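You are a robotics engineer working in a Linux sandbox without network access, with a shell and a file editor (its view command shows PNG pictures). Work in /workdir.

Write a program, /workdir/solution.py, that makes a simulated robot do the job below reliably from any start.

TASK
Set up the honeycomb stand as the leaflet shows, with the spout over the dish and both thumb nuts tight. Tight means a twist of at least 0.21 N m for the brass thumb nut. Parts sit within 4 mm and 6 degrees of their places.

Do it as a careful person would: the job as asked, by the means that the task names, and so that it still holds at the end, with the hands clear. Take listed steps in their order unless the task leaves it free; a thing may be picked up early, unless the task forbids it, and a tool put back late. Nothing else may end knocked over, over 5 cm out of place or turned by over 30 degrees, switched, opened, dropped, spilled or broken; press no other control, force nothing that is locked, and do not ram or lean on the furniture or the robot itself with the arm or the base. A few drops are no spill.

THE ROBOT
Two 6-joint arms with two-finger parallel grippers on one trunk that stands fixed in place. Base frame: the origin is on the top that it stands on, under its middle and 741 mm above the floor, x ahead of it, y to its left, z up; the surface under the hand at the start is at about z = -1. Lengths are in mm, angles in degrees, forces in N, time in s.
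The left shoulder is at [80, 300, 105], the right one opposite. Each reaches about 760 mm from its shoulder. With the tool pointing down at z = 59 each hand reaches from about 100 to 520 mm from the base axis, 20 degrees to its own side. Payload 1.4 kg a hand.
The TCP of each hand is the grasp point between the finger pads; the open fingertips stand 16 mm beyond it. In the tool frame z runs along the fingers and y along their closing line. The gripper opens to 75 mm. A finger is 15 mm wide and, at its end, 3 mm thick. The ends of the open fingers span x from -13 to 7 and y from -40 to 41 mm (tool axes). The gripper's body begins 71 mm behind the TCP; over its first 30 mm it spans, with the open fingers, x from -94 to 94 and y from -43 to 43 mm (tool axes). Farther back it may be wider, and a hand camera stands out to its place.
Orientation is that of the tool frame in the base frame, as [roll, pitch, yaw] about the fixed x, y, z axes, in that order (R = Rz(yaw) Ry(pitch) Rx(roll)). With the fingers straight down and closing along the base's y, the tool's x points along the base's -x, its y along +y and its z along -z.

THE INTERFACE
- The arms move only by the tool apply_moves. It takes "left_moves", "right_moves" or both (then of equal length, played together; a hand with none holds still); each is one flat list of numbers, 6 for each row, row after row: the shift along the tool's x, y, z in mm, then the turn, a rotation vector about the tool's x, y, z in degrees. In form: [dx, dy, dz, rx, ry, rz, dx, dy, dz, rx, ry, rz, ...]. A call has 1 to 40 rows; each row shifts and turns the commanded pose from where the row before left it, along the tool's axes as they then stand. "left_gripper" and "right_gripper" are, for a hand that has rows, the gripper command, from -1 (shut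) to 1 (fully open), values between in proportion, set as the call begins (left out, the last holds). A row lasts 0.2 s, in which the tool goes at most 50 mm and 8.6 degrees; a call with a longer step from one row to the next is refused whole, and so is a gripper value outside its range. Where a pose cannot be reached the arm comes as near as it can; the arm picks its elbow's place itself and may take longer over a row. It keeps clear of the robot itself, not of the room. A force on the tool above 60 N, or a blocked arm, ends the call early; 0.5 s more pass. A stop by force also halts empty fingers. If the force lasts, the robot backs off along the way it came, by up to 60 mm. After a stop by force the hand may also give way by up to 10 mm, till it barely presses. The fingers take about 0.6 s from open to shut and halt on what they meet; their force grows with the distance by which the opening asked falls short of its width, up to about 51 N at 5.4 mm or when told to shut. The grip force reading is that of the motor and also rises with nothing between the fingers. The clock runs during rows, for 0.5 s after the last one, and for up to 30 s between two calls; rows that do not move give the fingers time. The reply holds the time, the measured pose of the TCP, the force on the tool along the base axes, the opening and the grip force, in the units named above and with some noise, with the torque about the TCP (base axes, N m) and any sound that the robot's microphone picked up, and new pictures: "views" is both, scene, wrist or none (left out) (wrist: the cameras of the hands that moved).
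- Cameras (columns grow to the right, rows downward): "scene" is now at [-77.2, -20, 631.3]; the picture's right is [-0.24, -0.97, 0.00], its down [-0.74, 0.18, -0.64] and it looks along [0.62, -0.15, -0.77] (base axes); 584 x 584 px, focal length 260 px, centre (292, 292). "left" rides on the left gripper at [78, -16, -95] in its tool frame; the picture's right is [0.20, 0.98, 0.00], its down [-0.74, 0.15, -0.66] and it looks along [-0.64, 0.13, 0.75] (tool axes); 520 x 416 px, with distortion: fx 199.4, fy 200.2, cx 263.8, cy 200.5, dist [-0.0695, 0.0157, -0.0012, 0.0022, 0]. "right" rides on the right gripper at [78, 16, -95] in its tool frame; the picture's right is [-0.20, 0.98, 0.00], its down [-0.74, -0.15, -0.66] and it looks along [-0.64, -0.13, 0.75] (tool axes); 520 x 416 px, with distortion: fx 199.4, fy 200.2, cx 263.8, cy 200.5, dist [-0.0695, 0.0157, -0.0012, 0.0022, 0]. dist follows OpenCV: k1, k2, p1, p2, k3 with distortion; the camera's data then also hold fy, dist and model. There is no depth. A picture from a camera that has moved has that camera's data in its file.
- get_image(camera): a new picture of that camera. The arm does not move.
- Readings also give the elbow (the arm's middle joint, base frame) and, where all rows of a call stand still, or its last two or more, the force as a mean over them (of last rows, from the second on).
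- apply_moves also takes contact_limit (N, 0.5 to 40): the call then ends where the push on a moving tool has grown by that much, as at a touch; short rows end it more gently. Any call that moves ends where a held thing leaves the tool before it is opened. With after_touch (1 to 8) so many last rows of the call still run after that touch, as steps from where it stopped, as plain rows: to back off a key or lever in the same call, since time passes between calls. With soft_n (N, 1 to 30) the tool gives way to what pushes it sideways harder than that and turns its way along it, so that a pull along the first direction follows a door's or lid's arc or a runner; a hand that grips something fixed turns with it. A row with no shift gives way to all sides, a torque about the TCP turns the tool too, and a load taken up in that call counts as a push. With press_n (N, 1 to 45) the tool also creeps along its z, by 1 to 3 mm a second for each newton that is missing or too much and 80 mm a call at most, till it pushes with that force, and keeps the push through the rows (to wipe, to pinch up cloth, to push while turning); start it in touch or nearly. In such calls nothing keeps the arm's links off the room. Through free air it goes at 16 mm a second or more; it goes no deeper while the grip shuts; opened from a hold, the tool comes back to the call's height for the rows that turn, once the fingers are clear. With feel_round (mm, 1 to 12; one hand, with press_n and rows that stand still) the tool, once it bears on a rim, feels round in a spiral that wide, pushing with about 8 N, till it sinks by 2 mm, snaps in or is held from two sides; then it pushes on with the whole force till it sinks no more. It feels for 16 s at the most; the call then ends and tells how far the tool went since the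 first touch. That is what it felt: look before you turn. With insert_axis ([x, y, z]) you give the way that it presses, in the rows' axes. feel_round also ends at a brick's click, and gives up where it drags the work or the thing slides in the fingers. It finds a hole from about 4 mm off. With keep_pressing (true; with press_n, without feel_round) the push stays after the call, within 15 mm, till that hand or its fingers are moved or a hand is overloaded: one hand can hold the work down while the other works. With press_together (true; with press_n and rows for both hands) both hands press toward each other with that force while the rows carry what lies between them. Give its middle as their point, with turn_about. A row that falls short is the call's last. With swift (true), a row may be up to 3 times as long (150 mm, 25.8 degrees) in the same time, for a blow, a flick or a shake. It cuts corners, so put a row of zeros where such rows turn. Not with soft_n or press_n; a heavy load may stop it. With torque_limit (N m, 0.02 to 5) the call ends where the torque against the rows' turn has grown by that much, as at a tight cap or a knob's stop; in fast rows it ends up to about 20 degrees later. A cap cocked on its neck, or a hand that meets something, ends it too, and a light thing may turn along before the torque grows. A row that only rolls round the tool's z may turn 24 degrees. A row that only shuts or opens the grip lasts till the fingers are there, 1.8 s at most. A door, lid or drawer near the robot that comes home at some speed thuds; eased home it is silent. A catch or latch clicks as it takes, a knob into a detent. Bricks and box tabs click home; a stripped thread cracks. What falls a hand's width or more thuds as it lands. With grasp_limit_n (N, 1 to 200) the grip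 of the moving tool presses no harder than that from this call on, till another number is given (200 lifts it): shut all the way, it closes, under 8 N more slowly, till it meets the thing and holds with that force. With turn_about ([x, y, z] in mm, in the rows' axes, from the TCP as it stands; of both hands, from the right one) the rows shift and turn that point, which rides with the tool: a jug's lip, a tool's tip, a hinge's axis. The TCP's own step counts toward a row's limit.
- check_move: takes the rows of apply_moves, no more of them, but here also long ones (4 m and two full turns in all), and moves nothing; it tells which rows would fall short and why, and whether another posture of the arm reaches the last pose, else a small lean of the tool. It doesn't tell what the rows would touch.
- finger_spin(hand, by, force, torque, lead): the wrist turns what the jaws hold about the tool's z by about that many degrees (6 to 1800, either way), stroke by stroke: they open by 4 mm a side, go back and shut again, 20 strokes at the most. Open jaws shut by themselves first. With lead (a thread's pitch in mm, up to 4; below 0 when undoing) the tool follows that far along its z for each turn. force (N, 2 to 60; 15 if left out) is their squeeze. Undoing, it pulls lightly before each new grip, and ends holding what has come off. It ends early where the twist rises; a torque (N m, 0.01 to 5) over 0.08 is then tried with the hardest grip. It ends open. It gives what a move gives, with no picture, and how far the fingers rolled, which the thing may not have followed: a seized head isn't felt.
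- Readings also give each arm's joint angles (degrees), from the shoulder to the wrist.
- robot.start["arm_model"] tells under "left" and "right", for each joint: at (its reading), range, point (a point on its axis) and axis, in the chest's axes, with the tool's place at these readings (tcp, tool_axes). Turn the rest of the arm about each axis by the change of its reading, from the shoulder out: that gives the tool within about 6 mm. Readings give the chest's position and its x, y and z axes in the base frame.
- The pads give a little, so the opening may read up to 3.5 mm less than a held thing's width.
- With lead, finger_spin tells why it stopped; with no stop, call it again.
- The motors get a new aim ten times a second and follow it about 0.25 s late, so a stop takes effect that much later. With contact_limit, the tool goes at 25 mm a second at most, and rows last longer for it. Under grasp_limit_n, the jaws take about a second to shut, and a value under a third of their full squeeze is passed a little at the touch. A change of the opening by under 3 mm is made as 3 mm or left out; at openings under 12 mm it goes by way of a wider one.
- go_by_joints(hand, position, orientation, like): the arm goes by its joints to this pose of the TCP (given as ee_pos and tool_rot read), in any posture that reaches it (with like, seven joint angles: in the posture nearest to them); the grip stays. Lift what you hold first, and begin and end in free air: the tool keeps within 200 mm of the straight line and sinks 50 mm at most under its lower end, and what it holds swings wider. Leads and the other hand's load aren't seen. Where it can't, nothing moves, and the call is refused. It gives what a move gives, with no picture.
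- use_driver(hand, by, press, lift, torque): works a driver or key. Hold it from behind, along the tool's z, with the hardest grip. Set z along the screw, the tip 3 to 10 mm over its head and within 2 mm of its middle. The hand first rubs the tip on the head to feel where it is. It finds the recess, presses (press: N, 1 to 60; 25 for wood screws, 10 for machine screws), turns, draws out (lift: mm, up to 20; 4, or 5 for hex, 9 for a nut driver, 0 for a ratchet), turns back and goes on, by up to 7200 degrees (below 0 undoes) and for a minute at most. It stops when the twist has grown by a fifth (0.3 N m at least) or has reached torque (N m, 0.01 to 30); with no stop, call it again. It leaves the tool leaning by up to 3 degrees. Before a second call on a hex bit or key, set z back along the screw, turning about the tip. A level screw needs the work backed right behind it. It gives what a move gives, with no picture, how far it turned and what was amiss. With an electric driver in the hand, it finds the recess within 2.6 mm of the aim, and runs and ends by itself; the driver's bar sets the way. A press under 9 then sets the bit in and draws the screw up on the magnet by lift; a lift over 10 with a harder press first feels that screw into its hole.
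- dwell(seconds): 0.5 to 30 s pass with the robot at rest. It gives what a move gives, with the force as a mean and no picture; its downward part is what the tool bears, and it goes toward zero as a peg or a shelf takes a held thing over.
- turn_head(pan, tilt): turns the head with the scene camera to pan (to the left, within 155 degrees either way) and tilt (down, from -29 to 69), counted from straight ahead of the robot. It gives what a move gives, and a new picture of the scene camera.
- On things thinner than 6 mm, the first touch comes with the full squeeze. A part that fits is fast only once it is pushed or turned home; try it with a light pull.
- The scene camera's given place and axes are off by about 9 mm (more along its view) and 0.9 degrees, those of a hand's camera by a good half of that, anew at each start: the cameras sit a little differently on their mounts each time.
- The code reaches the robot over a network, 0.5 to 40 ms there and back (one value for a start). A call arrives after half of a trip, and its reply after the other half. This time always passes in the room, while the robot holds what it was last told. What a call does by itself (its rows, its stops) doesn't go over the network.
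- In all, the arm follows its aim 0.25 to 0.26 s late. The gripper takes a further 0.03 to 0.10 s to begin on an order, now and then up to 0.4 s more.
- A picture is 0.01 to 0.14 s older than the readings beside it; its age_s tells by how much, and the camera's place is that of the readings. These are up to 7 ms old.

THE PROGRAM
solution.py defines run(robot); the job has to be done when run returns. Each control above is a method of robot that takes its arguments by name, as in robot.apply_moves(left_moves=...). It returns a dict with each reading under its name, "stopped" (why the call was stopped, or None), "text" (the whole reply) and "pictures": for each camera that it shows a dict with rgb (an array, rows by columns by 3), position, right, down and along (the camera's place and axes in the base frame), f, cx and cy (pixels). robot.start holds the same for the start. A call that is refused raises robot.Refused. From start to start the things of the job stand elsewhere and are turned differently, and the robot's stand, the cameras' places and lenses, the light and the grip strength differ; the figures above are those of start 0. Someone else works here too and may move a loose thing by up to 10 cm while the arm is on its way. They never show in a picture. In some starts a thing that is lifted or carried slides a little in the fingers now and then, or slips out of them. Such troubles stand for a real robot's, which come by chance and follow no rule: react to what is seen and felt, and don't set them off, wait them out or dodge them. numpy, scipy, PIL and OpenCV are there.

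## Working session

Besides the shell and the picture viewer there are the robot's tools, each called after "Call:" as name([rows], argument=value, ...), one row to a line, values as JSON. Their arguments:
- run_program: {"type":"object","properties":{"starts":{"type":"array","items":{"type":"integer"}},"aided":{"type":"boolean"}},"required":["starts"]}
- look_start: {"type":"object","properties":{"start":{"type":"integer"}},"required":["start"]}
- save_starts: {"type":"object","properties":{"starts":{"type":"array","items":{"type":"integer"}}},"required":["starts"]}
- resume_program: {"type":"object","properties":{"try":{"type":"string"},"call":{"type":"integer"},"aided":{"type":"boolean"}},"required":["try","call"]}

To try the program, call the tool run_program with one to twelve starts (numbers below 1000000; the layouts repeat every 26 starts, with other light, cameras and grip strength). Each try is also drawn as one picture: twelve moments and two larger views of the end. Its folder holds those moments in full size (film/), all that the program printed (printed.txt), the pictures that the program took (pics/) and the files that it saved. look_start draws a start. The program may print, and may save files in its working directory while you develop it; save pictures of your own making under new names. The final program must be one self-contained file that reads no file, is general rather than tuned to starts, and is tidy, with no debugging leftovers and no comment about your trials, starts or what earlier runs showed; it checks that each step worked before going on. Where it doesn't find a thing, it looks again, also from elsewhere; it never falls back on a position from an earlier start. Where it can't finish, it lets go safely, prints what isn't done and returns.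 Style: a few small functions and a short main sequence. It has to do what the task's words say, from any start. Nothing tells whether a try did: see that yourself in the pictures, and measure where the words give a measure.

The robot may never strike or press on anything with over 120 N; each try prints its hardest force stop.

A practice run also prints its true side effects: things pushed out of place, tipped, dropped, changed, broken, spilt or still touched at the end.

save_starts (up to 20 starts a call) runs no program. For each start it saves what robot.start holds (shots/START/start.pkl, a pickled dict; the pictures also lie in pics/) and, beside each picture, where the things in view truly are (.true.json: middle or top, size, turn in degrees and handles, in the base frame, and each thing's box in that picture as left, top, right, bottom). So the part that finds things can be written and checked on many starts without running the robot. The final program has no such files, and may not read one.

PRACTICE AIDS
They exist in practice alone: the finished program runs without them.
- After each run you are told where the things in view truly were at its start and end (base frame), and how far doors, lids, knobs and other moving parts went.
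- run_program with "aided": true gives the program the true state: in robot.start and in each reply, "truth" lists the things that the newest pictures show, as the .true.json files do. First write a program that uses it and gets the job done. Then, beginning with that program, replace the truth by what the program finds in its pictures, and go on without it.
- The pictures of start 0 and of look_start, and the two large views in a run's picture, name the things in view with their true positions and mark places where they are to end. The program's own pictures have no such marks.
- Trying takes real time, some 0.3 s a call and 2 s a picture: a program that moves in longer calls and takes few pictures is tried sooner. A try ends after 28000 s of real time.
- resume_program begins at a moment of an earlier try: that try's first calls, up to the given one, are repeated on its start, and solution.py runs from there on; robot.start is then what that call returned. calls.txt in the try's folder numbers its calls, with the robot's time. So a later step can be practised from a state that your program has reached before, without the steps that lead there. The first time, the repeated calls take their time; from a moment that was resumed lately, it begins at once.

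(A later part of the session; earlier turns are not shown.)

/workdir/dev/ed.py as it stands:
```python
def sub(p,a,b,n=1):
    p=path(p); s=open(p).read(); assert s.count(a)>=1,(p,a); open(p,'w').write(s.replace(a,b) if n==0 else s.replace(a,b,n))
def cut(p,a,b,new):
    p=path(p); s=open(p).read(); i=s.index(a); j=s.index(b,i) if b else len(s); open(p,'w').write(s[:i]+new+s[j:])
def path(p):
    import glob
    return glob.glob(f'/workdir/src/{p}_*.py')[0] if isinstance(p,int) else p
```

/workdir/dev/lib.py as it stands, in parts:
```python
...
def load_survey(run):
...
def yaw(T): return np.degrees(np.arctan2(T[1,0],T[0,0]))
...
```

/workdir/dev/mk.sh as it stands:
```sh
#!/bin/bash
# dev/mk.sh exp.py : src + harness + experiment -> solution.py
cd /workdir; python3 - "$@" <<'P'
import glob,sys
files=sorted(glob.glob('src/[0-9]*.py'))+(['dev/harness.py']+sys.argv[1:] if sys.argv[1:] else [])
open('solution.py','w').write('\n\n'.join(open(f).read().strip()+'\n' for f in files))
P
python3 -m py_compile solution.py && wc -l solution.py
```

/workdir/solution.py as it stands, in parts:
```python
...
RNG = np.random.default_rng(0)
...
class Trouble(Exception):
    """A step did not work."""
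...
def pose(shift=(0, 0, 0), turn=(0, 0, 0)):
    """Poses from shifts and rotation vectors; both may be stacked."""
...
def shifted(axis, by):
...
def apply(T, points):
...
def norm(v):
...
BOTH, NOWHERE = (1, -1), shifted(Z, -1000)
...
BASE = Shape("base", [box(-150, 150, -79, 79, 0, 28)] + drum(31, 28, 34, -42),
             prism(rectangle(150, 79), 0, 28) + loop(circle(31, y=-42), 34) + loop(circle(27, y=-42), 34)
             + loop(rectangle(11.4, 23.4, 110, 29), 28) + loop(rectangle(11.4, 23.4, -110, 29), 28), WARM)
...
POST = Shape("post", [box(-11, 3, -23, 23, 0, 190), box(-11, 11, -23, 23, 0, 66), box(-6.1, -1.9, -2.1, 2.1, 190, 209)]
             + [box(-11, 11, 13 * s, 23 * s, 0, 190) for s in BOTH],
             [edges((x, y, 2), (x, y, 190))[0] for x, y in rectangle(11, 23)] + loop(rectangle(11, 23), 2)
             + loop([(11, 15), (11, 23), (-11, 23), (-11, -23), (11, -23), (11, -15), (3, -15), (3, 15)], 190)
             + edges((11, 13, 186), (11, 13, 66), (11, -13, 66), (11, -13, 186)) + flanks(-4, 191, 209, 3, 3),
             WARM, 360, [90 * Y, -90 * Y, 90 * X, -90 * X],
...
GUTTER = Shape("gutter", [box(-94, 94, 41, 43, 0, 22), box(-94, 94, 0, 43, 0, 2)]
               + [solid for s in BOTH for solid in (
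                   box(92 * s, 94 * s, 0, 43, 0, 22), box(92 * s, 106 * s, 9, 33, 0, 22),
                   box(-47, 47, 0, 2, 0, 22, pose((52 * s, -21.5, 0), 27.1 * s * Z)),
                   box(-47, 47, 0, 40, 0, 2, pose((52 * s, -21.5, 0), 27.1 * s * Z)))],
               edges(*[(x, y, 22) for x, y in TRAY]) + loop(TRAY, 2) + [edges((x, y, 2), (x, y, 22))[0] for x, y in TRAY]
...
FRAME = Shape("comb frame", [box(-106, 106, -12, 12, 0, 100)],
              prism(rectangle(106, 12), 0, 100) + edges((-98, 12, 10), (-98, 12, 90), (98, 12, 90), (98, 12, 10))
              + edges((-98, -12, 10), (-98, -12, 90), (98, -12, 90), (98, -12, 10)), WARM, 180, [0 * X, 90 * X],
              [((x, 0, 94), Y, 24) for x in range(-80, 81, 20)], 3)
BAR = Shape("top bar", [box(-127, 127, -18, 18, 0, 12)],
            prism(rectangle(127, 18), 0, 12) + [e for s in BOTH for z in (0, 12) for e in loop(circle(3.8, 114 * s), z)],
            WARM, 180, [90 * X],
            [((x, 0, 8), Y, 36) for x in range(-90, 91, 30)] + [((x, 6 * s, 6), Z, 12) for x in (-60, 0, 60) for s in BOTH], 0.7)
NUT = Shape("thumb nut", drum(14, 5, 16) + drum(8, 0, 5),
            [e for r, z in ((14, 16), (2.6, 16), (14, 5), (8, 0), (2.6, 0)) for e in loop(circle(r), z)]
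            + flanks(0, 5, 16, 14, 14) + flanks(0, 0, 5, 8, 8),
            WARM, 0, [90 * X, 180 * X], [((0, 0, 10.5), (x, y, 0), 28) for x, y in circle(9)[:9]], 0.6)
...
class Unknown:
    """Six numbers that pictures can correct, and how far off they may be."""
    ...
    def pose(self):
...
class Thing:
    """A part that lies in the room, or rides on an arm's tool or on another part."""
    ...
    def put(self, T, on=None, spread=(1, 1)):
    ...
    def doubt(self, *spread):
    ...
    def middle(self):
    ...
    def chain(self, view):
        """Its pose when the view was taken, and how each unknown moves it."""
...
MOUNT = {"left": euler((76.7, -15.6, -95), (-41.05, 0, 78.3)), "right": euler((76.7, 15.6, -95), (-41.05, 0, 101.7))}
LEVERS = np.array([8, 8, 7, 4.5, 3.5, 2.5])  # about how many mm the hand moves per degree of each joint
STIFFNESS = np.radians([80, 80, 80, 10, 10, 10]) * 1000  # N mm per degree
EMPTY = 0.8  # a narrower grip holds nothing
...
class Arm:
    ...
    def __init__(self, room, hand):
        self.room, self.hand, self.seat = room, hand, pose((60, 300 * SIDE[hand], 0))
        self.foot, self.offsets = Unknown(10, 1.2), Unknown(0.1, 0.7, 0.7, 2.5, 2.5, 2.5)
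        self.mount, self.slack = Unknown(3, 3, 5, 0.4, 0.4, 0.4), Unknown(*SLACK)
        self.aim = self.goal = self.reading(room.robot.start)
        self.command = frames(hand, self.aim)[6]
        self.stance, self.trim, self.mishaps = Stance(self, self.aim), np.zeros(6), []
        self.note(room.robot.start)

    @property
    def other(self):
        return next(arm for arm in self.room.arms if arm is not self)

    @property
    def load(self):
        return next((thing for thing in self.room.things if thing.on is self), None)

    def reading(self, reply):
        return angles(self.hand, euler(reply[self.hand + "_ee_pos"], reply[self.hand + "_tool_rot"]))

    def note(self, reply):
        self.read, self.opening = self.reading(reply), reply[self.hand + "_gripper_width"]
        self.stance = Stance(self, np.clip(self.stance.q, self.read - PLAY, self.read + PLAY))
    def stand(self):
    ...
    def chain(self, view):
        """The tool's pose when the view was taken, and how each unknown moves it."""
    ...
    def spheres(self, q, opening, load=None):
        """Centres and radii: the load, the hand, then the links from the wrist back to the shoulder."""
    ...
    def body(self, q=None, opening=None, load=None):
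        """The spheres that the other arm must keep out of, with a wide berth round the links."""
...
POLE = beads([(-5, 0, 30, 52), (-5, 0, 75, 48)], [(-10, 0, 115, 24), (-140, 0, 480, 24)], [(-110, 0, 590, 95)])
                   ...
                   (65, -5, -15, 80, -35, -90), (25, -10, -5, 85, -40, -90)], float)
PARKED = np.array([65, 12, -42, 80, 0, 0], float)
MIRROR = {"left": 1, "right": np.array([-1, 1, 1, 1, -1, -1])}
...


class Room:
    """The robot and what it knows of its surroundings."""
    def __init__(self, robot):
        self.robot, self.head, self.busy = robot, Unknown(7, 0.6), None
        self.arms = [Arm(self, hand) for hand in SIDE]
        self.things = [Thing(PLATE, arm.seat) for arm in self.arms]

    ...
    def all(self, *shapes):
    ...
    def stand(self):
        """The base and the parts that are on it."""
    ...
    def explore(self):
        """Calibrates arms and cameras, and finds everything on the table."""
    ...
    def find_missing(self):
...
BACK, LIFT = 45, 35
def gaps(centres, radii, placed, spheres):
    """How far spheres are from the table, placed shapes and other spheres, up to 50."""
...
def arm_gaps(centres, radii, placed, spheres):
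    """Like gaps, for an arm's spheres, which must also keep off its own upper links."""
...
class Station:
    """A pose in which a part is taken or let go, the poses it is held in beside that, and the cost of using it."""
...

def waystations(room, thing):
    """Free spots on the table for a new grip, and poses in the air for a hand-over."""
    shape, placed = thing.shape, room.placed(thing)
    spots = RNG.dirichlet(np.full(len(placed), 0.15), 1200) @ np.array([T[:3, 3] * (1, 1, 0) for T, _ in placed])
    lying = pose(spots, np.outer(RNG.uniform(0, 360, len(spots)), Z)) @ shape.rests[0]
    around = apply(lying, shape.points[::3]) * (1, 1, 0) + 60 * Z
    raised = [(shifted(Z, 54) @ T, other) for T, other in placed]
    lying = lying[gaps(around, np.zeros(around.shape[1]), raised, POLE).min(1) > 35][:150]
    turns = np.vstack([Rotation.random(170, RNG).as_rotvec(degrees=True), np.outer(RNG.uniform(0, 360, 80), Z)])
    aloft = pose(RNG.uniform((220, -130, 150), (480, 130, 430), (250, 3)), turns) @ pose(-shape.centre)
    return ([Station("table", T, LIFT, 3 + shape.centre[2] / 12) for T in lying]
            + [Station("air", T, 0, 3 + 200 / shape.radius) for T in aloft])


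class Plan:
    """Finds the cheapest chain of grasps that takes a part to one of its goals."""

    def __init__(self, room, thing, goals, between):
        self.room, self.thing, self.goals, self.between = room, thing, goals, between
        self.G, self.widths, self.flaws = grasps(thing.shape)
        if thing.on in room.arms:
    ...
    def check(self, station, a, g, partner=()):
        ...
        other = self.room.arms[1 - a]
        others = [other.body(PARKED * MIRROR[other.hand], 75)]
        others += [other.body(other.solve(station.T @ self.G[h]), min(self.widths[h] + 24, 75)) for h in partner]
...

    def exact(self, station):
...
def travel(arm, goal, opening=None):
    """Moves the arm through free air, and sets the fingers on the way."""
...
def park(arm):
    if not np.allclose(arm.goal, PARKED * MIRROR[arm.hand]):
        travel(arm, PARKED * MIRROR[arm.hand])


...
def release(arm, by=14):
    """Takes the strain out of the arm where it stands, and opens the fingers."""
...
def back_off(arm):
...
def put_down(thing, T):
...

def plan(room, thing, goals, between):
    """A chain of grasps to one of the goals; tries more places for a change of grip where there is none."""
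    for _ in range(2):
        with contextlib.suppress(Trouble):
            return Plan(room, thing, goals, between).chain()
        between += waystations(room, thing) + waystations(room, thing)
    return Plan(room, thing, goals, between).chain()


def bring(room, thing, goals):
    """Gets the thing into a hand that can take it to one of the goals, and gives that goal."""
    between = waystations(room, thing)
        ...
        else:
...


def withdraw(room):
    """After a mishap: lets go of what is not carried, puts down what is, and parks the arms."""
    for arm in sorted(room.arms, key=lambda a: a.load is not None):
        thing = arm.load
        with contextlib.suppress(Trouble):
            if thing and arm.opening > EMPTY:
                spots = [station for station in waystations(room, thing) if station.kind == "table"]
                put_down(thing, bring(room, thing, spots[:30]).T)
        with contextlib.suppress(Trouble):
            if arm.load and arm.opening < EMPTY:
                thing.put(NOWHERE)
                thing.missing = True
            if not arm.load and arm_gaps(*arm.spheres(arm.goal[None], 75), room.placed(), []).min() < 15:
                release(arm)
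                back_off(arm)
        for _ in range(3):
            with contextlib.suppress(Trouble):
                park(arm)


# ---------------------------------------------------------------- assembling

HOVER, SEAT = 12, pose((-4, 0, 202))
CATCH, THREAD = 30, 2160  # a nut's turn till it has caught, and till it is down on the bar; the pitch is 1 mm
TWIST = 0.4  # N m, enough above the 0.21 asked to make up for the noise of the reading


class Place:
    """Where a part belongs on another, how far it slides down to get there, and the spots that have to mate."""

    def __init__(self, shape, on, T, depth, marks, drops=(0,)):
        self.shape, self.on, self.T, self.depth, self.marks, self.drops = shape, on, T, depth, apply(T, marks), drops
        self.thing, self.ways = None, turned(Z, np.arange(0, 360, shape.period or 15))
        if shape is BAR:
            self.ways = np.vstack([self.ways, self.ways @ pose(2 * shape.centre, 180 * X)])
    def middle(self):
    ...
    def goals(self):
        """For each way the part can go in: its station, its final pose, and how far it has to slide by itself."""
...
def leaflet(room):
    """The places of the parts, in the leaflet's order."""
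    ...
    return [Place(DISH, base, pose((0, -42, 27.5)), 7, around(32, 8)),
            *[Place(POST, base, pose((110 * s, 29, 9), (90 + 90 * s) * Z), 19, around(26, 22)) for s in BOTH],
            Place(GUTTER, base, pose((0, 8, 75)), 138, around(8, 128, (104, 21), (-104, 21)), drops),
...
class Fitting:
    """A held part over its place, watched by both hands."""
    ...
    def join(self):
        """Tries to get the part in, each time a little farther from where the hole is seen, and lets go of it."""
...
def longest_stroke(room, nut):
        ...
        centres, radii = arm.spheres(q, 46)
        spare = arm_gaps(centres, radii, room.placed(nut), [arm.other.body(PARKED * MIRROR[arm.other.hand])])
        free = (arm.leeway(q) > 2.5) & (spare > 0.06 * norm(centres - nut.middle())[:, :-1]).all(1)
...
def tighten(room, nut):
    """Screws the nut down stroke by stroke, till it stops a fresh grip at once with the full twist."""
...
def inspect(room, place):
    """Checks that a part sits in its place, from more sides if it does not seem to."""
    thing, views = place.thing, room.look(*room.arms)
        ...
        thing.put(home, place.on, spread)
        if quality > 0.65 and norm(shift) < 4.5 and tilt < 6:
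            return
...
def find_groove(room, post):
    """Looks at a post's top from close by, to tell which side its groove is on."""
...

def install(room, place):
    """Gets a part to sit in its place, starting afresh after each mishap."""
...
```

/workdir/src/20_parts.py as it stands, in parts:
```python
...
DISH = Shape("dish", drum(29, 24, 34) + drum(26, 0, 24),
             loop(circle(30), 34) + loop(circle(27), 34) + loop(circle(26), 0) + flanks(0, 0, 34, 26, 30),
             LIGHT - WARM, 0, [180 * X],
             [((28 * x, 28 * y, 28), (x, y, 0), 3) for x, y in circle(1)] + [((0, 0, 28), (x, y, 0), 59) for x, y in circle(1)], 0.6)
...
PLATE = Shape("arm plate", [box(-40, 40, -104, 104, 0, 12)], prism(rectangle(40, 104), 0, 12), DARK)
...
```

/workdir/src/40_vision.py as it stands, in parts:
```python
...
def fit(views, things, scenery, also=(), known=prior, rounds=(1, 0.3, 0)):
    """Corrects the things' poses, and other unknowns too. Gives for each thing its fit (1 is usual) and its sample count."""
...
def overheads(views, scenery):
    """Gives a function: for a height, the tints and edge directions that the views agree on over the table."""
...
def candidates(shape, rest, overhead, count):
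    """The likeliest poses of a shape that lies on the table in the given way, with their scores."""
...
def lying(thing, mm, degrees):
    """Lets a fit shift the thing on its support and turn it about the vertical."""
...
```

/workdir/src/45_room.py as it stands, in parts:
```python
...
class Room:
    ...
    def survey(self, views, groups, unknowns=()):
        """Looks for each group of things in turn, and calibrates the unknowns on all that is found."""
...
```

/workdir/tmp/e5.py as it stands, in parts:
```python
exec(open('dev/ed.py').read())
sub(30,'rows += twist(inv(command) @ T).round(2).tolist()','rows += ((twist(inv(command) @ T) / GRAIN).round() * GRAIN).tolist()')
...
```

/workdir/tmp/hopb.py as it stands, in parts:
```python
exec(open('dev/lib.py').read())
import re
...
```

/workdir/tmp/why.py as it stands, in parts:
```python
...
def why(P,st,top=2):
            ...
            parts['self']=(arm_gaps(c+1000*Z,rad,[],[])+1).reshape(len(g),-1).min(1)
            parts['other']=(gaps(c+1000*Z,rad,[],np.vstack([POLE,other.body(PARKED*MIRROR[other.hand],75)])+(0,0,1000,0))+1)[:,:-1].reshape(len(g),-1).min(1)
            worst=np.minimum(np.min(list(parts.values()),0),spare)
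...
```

```bash
cd /workdir && cat > tmp/e6.py <<'E'
exec(open('dev/ed.py').read())
sub(45,'PARKED = np.array([65, 12, -42, 80, 0, 0], float)\n','')
sub(45,'MIRROR = {"left": 1, "right": np.array([-1, 1, 1, 1, -1, -1])}\n','')
sub(30,'LEVERS =','''MIRROR = {"left": 1, "right": np.array([-1, 1, 1, 1, -1, -1])}
PARKED, FAR_BACK = np.array([(65, 12, -42, 80, 0, 0), (130, 45, -64, 60, 0, 0)], float)
LEVERS =''')
sub(30,'''        self.note(room.robot.start)
''','''        self.note(room.robot.start)
''')
sub(30,'''    @property
    def load(''','''    @property
    def berth(self):
        return self.room.parking * MIRROR[self.hand]

    @property
    def load(''')
sub(45,'self.robot, self.head, self.busy = robot, Unknown(7, 0.6), None','self.robot, self.head, self.parking, self.busy = robot, Unknown(7, 0.6), PARKED, None')
sub(50,'other.body(PARKED * MIRROR[other.hand], 75)','other.body(other.berth, 75)')
sub(60,'''    if not np.allclose(arm.goal, PARKED * MIRROR[arm.hand]):
        travel(arm, PARKED * MIRROR[arm.hand])''','''    if not np.allclose(arm.goal, arm.berth):
        travel(arm, arm.berth)''')
sub(70,'arm.other.body(PARKED * MIRROR[arm.other.hand])','arm.other.body(arm.other.berth)')
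cut(50,'def waystations','class Plan','''def free_spots(room, thing):
    """Poses in which a thing can stand on the table, between the other things and clear of them."""
    shape, placed = thing.shape, room.placed(thing)
    spots = RNG.dirichlet(np.full(len(placed), 0.15), 1200) @ np.array([T[:3, 3] * (1, 1, 0) for T, _ in placed])
    poses = pose(spots, np.outer(RNG.uniform(0, 360, len(spots)), Z)) @ shape.rests[0]
    around = apply(poses, shape.points[::3]) * (1, 1, 0) + 60 * Z
    raised = [(shifted(Z, 54) @ T, other) for T, other in placed]
    return poses[gaps(around, np.zeros(around.shape[1]), raised, POLE).min(1) > 35][:150]


def waystations(room, thing):
    """Spots on the table for a new grip, and poses in the air for a hand-over."""
    shape = thing.shape
    turns = np.vstack([Rotation.random(170, RNG).as_rotvec(degrees=True), np.outer(RNG.uniform(0, 360, 80), Z)])
    aloft = pose(RNG.uniform((220, -130, 150), (480, 130, 430), (250, 3)), turns) @ pose(-shape.centre)
    return ([Station("table", T, LIFT, 3 + shape.centre[2] / 12) for T in free_spots(room, thing)]
            + [Station("air", T, 0, 3 + 200 / shape.radius) for T in aloft])


''')
cut(60,'def plan(','def bring','''def plan(room, thing, goals, between):
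    """A chain of grasps to one of the goals. Failing that, it tries more waystations, then a farther berth."""
    for parking in (room.parking, FAR_BACK):
        with contextlib.suppress(NoWay):
            return Plan(room, thing, goals, between).chain()
        between += waystations(room, thing) + waystations(room, thing)
        room.parking = parking
    return Plan(room, thing, goals, between).chain()


''')
cut(60,'def withdraw',None,'''def withdraw(room):
    """After a mishap: lets go of what is not carried, puts down what is, and parks the arms."""
    for arm in sorted(room.arms, key=lambda a: a.load is not None):
        thing = arm.load
        with contextlib.suppress(Trouble):
            if thing and arm.opening > EMPTY:
                spots = [Station("table", shifted(Z, drop) @ T, LIFT, drop / 2)
                         for T, drop in zip(free_spots(room, thing), 15 * (0, 0, 8, 20))]
                put_down(thing, bring(room, thing, spots).T)
        with contextlib.suppress(Trouble):
            if arm.load and arm.opening < EMPTY:
                thing.put(NOWHERE)
                thing.missing = True
            if not arm.load and arm_gaps(*arm.spheres(arm.goal[None], 75), room.placed(), []).min() < 15:
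                release(arm)
                back_off(arm)
        for _ in range(3):
            with contextlib.suppress(Trouble):
                park(arm)


def persist(room, step, part):
    """Carries out a step, starting afresh after each mishap."""
    room.parking = PARKED
    for _ in range(8):
        try:
            room.find_missing()
            return step(room, part)
        except Trouble as trouble:
            print(f"{part.shape.name}: {trouble}")
            room.busy.mishaps.append(room.busy.goal)
            withdraw(room)
    raise Trouble("too many mishaps")
''')
cut(70,'def install',None,'''def make_way(room, thing):
    """If the posts will bar the way to a part once they stand, moves it to where both hands can get at it."""
    later, base = copy.copy(room), room.all(BASE)[0]
    later.things = [t for t in room.things if t.shape is not POST] + [Thing(POST, base.pose() @ T) for T in SOCKETS]
    cost, start = Plan(later, thing, [], []).exact, Station("start", thing.pose(), LIFT)
    if cost(start).min() > Plan(room, thing, [], []).exact(start).min() + 8:
        later.things += room.all(POST)
        spots = [Station("table", T, LIFT) for T in free_spots(later, thing)]
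        for spot in spots:
            spot.cost = np.minimum(cost(spot).min(1), 20).sum()
        put_down(thing, bring(room, thing, spots).T)


def install(room, place):
    """Gets a part to sit in its place."""
    if not place.thing or place.thing.on is not place.on:
        free = [thing for thing in room.all(place.shape) if thing not in room.stand()]
        place.thing = min(free, key=lambda thing: (not thing.on, norm(thing.middle() - place.middle())))
        if place.shape is POST and not place.thing.on:
            find_groove(room, place.thing)
        Fitting(room, place).join()
    if place.shape is NUT:
        tighten(room, place.thing)
    inspect(room, place)


def run(robot):
    room, left = Room(robot), None
    try:
        room.explore()
        for thing in room.all(GUTTER, FRAME, BAR, NUT):
            persist(room, make_way, thing)
        left = leaflet(room)
        while left:
            persist(room, install, left[0])
            left.pop(0)
    except Trouble as trouble:
        print(f"Not done ({trouble}):", ", ".join(place.shape.name for place in left) if left else "all of it")
    withdraw(room)
''')
sub(70,'*[Place(POST, base, pose((110 * s, 29, 9), (90 + 90 * s) * Z), 19, around(26, 22)) for s in BOTH],','*[Place(POST, base, T, 19, around(26, 22)) for T in SOCKETS],')
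sub(70,'HOVER, SEAT = 12, pose((-4, 0, 202))','HOVER, SEAT, SOCKETS = 12, pose((-4, 0, 202)), pose([(110, 29, 9), (-110, 29, 9)], [180 * Z, 0 * Z])')
sub(70,'and tilt < 6:','and tilt < (8 if thing.shape is GUTTER else 5):')
sub(70,'''"""Checks that a part sits in its place, from more sides if it does not seem to."""''','''"""Checks that a part sits in its place, from more sides if in doubt. The gutter may droop till the frame is on it."""''')
E
python3 tmp/e6.py; sed -i 's/PARKED\*MIRROR\[other.hand\]/other.berth/g' tmp/why.py; dev/mk.sh tmp/full.py; python3 -m pyflakes solution.py 2>&1 | head -5; timeout 200 python3 tmp/det.py 023_start8 & timeout 200 python3 tmp/det.py 009_start19; wait
```

```text
1740 solution.py
python3.13: No module named pyflakes
009_start19 64s let7/14 bse5/12 cme7/8 cer0/7 per6/8 tar6/7 ger7/9 pst7/9 pst5/5 dsh8/12 tut10/14 tut8/11 [('post', 176, 113)]
023_start8 67s let7/8 bse5/13 cme9/9 cer0/6 per5/10 tar6/8 ger9/11 pst6/8 pst7/10 dsh8/12 tut8/12 tut6/9 []
```

```bash
cd /workdir && cat > tmp/x.py <<'E'
exec(open('dev/lib.py').read())
run=sys.argv[1]
room,views,truth=load_survey(run)
room.things=[Thing(PLATE,arm.seat) for arm in room.arms]
room.survey(views,[[Thing(s) for s in g] for g in (LARGE,SMALL[:3],(DISH,NUT,NUT))],[u for arm in room.arms for u in (arm.foot, arm.offsets, arm.mount)] + [room.head])
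P=[t for t in truth if t.shape is POST]; oh=overheads(views,room.things); out=[]
for sc,T in candidates(POST,np.eye(4),oh,40):
    t=lying(Thing(POST,T),4,20); o=min(P,key=lambda o:norm(o.middle()-t.middle())); d0=norm(o.middle()-t.middle()); q=fit(views,[t],room.things)[0][0]
    out.append(f'{P.index(o)}:{d0:.0f}>{norm(o.middle()-t.middle()):.0f}/{(yaw(t.pose())-yaw(o.pose())+90)%180-90:.0f} s{sc:.2f} q{q:.2f}')
print(run,' | '.join(out))
E
timeout 200 python3 tmp/x.py 009_start19 > tmp/h1.txt & timeout 200 python3 tmp/x.py 009_start24; wait; cat tmp/h1.txt
```

```text
009_start24 1:7>7/0 s0.45 q0.68 | 1:7>7/1 s0.43 q0.64 | 0:4>5/1 s0.40 q0.96 | 0:2>5/2 s0.37 q0.90 | 1:24>18/-30 s0.33 q0.28 | 1:22>18/-31 s0.32 q0.28 | 0:19>16/-66 s0.31 q0.33 | 0:26>30/-45 s0.30 q0.31 | 1:35>26/-47 s0.23 q0.32 | 1:214>203/-6 s0.22 q0.09 | 0:582>579/-60 s0.22 q0.09 | 0:595>591/-48 s0.22 q0.11 | 0:570>566/-15 s0.22 q0.07 | 0:618>622/-11 s0.21 q0.10 | 1:16>17/-44 s0.21 q0.29 | 0:592>597/-42 s0.21 q0.10 | 1:299>298/16 s0.21 q0.09 | 0:505>498/-63 s0.21 q0.15 | 0:635>633/-74 s0.21 q0.10 | 0:32>14/-13 s0.21 q0.42 | 0:11>5/-48 s0.21 q0.50 | 0:593>591/-83 s0.21 q0.08 | 0:632>633/-72 s0.21 q0.09 | 1:266>266/-13 s0.21 q0.07 | 0:569>574/-78 s0.21 q0.08 | 0:571>569/-69 s0.21 q0.09 | 1:270>270/-19 s0.21 q0.07 | 1:760>766/88 s0.21 q0.17 | 0:545>542/-64 s0.20 q0.10 | 0:564>565/-33 s0.20 q0.07 | 0:515>506/-13 s0.20 q0.10 | 1:34>13/32 s0.20 q0.41 | 1:14>11/38 s0.20 q0.37 | 1:50>49/-48 s0.20 q0.23 | 1:214>205/-7 s0.20 q0.09 | 0:498>500/-19 s0.20 q0.06 | 1:50>48/-46 s0.20 q0.25 | 1:299>293/2 s0.20 q0.10 | 0:590>592/25 s0.20 q0.09 | 0:514>493/-49 s0.20 q0.14
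009_start19 0:2>3/0 s0.44 q0.77 | 0:11>3/0 s0.37 q0.62 | 1:20>21/81 s0.32 q0.27 | 1:6>1/1 s0.32 q0.65 | 1:15>10/-57 s0.30 q0.31 | 1:8>1/1 s0.28 q0.67 | 1:16>22/79 s0.28 q0.31 | 1:36>23/-52 s0.26 q0.24 | 1:1266>1262/10 s0.26 q0.12 | 0:10>2/-57 s0.26 q0.44 | 1:404>405/73 s0.26 q0.12 | 1:1431>1426/-39 s0.25 q0.08 | 1:28>19/80 s0.25 q0.29 | 1:202>202/-79 s0.25 q0.10 | 1:26>25/72 s0.25 q0.25 | 1:54>45/-78 s0.25 q0.17 | 1:28>20/62 s0.24 q0.28 | 1:295>292/52 s0.24 q0.13 | 0:9>4/52 s0.24 q0.41 | 1:292>293/31 s0.23 q0.08 | 1:53>43/-76 s0.23 q0.25 | 0:399>397/44 s0.23 q0.10 | 1:314>308/19 s0.23 q0.14 | 1:249>250/-68 s0.23 q0.14 | 1:1418>1419/5 s0.23 q0.10 | 1:1284>1276/88 s0.23 q0.12 | 1:1405>1413/-44 s0.23 q0.10 | 1:358>358/19 s0.23 q0.10 | 1:1311>1312/-21 s0.23 q0.13 | 1:127>125/-87 s0.22 q0.11 | 1:303>300/28 s0.22 q0.12 | 1:336>330/76 s0.22 q0.08 | 0:23>12/-67 s0.22 q0.27 | 0:12>7/36 s0.22 q0.43 | 1:337>342/23 s0.22 q0.13 | 0:25>32/-55 s0.22 q0.25 | 0:9>2/-57 s0.22 q0.37 | 1:1261>1258/-15 s0.22 q0.11 | 0:383>381/13 s0.22 q0.09 | 1:1297>1293/0 s0.22 q0.12
```

```bash
cd /workdir && wc -l src/*.py && cat src/45_room*.py && cat tmp/det.py
```

```text
  186 src/10_geometry.py
  149 src/20_parts.py
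  162 src/30_arms.py
  332 src/40_vision.py
  110 src/45_room.py
  224 src/50_planning.py
  181 src/60_handling.py
  268 src/70_assembly.py
 1612 total
# ---------------------------------------------------------------- the room

SURVEY = np.array([(0, -10, -15, 80, 0, 0), (-5, 5, -30, 75, -30, -105), (-25, -10, -5, 65, 65, -100),
                   (-45, -5, -15, 75, -25, -105), (-65, -10, -25, 85, 5, -80), (-70, -20, 0, 80, 25, 105),
                   (-30, -15, -13, 85, -10, 10), (65, -15, -15, 75, 0, 105), (70, 15, -30, 75, -70, -105),
                   (65, -5, -15, 80, -35, -90), (25, -10, -5, 85, -40, -90)], float)
LARGE, SMALL = (LEAFLET, BASE, FRAME), (BLOCK, BAR, GUTTER, POST, POST, DISH, NUT, NUT)


class Room:
    """The robot and what it knows of its surroundings."""

    def __init__(self, robot):
        self.robot, self.head, self.parking, self.busy = robot, Unknown(7, 0.6), PARKED, None
        self.arms = [Arm(self, hand) for hand in SIDE]
        self.things = [Thing(PLATE, arm.seat) for arm in self.arms]

    def call(self, control, **arguments):
        try:
            reply = getattr(self.robot, control)(**arguments)
        except self.robot.Refused as refusal:
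            raise Trouble(str(refusal)) from None
        for arm in self.arms:
            arm.note(reply)
        return reply

    def all(self, *shapes):
        return [thing for thing in self.things if thing.shape in shapes]

    def stand(self):
        """The base and the parts that are on it."""
        return self.all(BASE) + [thing for thing in self.things if isinstance(thing.on, Thing)]

    def placed(self, without=None):
        return [(thing.pose(), thing.shape) for thing in self.things if thing is not without and thing.on not in self.arms]

    def look(self, *arms):
        reply = self.call("apply_moves", views="wrist", **{arm.hand + "_moves": [0] * 6 for arm in arms})
        return [View(reply["pictures"][arm.hand], self.arms, arm) for arm in arms]

    def glance(self, pan, tilt):
        reply = self.call("turn_head", pan=pan, tilt=tilt)
        return [View(reply["pictures"]["scene"], self.arms, mount=self.head)]

    def refit(self, views, thing, *others):
        """Corrects the things' poses and the arms' readings. Gives how well the first thing fits."""
        loose = thing.error.spread >= 2
        thing.error.mean = loose * thing.error.value
        if loose.any() and len(views) > 1:
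            hop(views, thing, self.things)
        fits, counts = fit(views, [thing, *others], self.things, slacks(views))
        return fits[0] if counts[0] > 15 else 1

    def confirm(self, views, thing, *others):
        """Like refit, but insists that the thing is there."""
        free = [t.error for t in (thing, *others)] + slacks(views)
        before = [u.value for u in free]
        if self.refit(views, thing, *others) < 0.55:
            restore(free, before)
            thing.missing = thing.on not in self.arms
            raise Trouble(f"the {thing.shape.name} is not where it was")

    def rise(self):
        """Lifts both hands straight up from where they start, leaning them no more than needed."""
        for arm in self.arms:
            F = frames(arm.hand, arm.aim)
            leaning = F[6] @ turned(F[1, :3, 1] @ F[6, :3, :3], -np.arange(60))
            q = angles(arm.hand, shifted(Z, np.linspace(0, 330 - F[6, 2, 3], 16))[:, None] @ leaning)
            arm.play(q[np.arange(16), (leeway(q) > 0).argmax(1)])
            arm.play(ramp(arm.goal, SURVEY[-1] * MIRROR[arm.hand]))

    def look_round(self):
        """Pictures the table from all sides, with the hands high above all that stands on it."""
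        views = self.glance(0, 58)
        for arm in self.arms:
            for q in [] if arm.load else SURVEY * MIRROR[arm.hand]:
                arm.slack = Unknown(*SLACK)
                arm.play(ramp(arm.goal, q), 75)
                views += self.look(arm)
            views += self.glance(25 * SIDE[arm.hand], 50)
        return views

    def survey(self, views, groups, unknowns=()):
        """Looks for each group of things in turn, and calibrates the unknowns on all that is found."""
        pairs, free = landmarks(views), [*unknowns, *slacks(views)]
        for tolerance in (20, 12, 8, 5, 3, 2, 1.4, 1, 1, 0.8):
            advance(free, np.linalg.solve(*landmark_terms(pairs, free, tolerance)))
        known = [thing for thing in self.things if thing not in sum(groups, [])]
        for group in groups:
            for thing in group:
                search(thing, views, [t for t in known if not (t.on and thing.shape is BASE)])
                known.append(thing)
                if thing.shape is FRAME and not self.all(CRADLE):
                    known.append(Thing(CRADLE, shifted(Z, -6) @ thing.pose()))
            loose = [lying(t, 5, 3 if t.shape is POST else 1) for t in known if not t.on and t.shape not in (PLATE, LEAFLET)]
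            fit(views, loose, known, free, lambda more: landmark_terms(pairs, more, 0.8), (0.16, 0.16, 0, 0))
        self.things = known
        for arm in self.arms:
            arm.goal = arm.stance.joints()

    def explore(self):
        """Calibrates arms and cameras, and finds everything on the table."""
        self.rise()
        groups = [[Thing(shape) for shape in group] for group in (LARGE, SMALL)]
        self.survey(self.look_round(), groups, [u for arm in self.arms for u in (arm.foot, arm.offsets, arm.mount)] + [self.head])

    def find_missing(self):
        missing = [thing for thing in self.things if thing.missing]
        if missing:
            self.survey(self.look_round(), [missing])
exec(open('dev/lib.py').read())
_s=search
def search(t,*a): q=_s(t,*a); Q[t]=q; return q
for run in sys.argv[1:]:
    Q={}
    if os.path.exists(f'runs/{run}/survey_55.pkl'): room,views,_,truth=load_survey2(run)
    else: room,views,truth=load_survey(run)
    t0=time.time()
    room.things=[Thing(PLATE,arm.seat) for arm in room.arms]
    room.survey(views,[[Thing(s) for s in g] for g in (LARGE,SMALL)],[u for arm in room.arms for u in (arm.foot, arm.offsets, arm.mount)] + [room.head])
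    sc,c=compare(room.things[2:],truth)
    q=fit(views,[t.doubt(.1,.1) for t in room.things[2:]],room.things,rounds=[0])[0]
    print(run,f'{time.time()-t0:.0f}s',' '.join(f'{t.shape.name[:1]+t.shape.name[-2:]}{Q.get(t,0)*10:.0f}/{b*10:.0f}' for t,b in zip(room.things[2:],q)),[(t.shape.name,round(d),round(a)) for t,d,a in c if (d>3 or abs(a)>4) and t.shape is not LEAFLET],flush=True)
```

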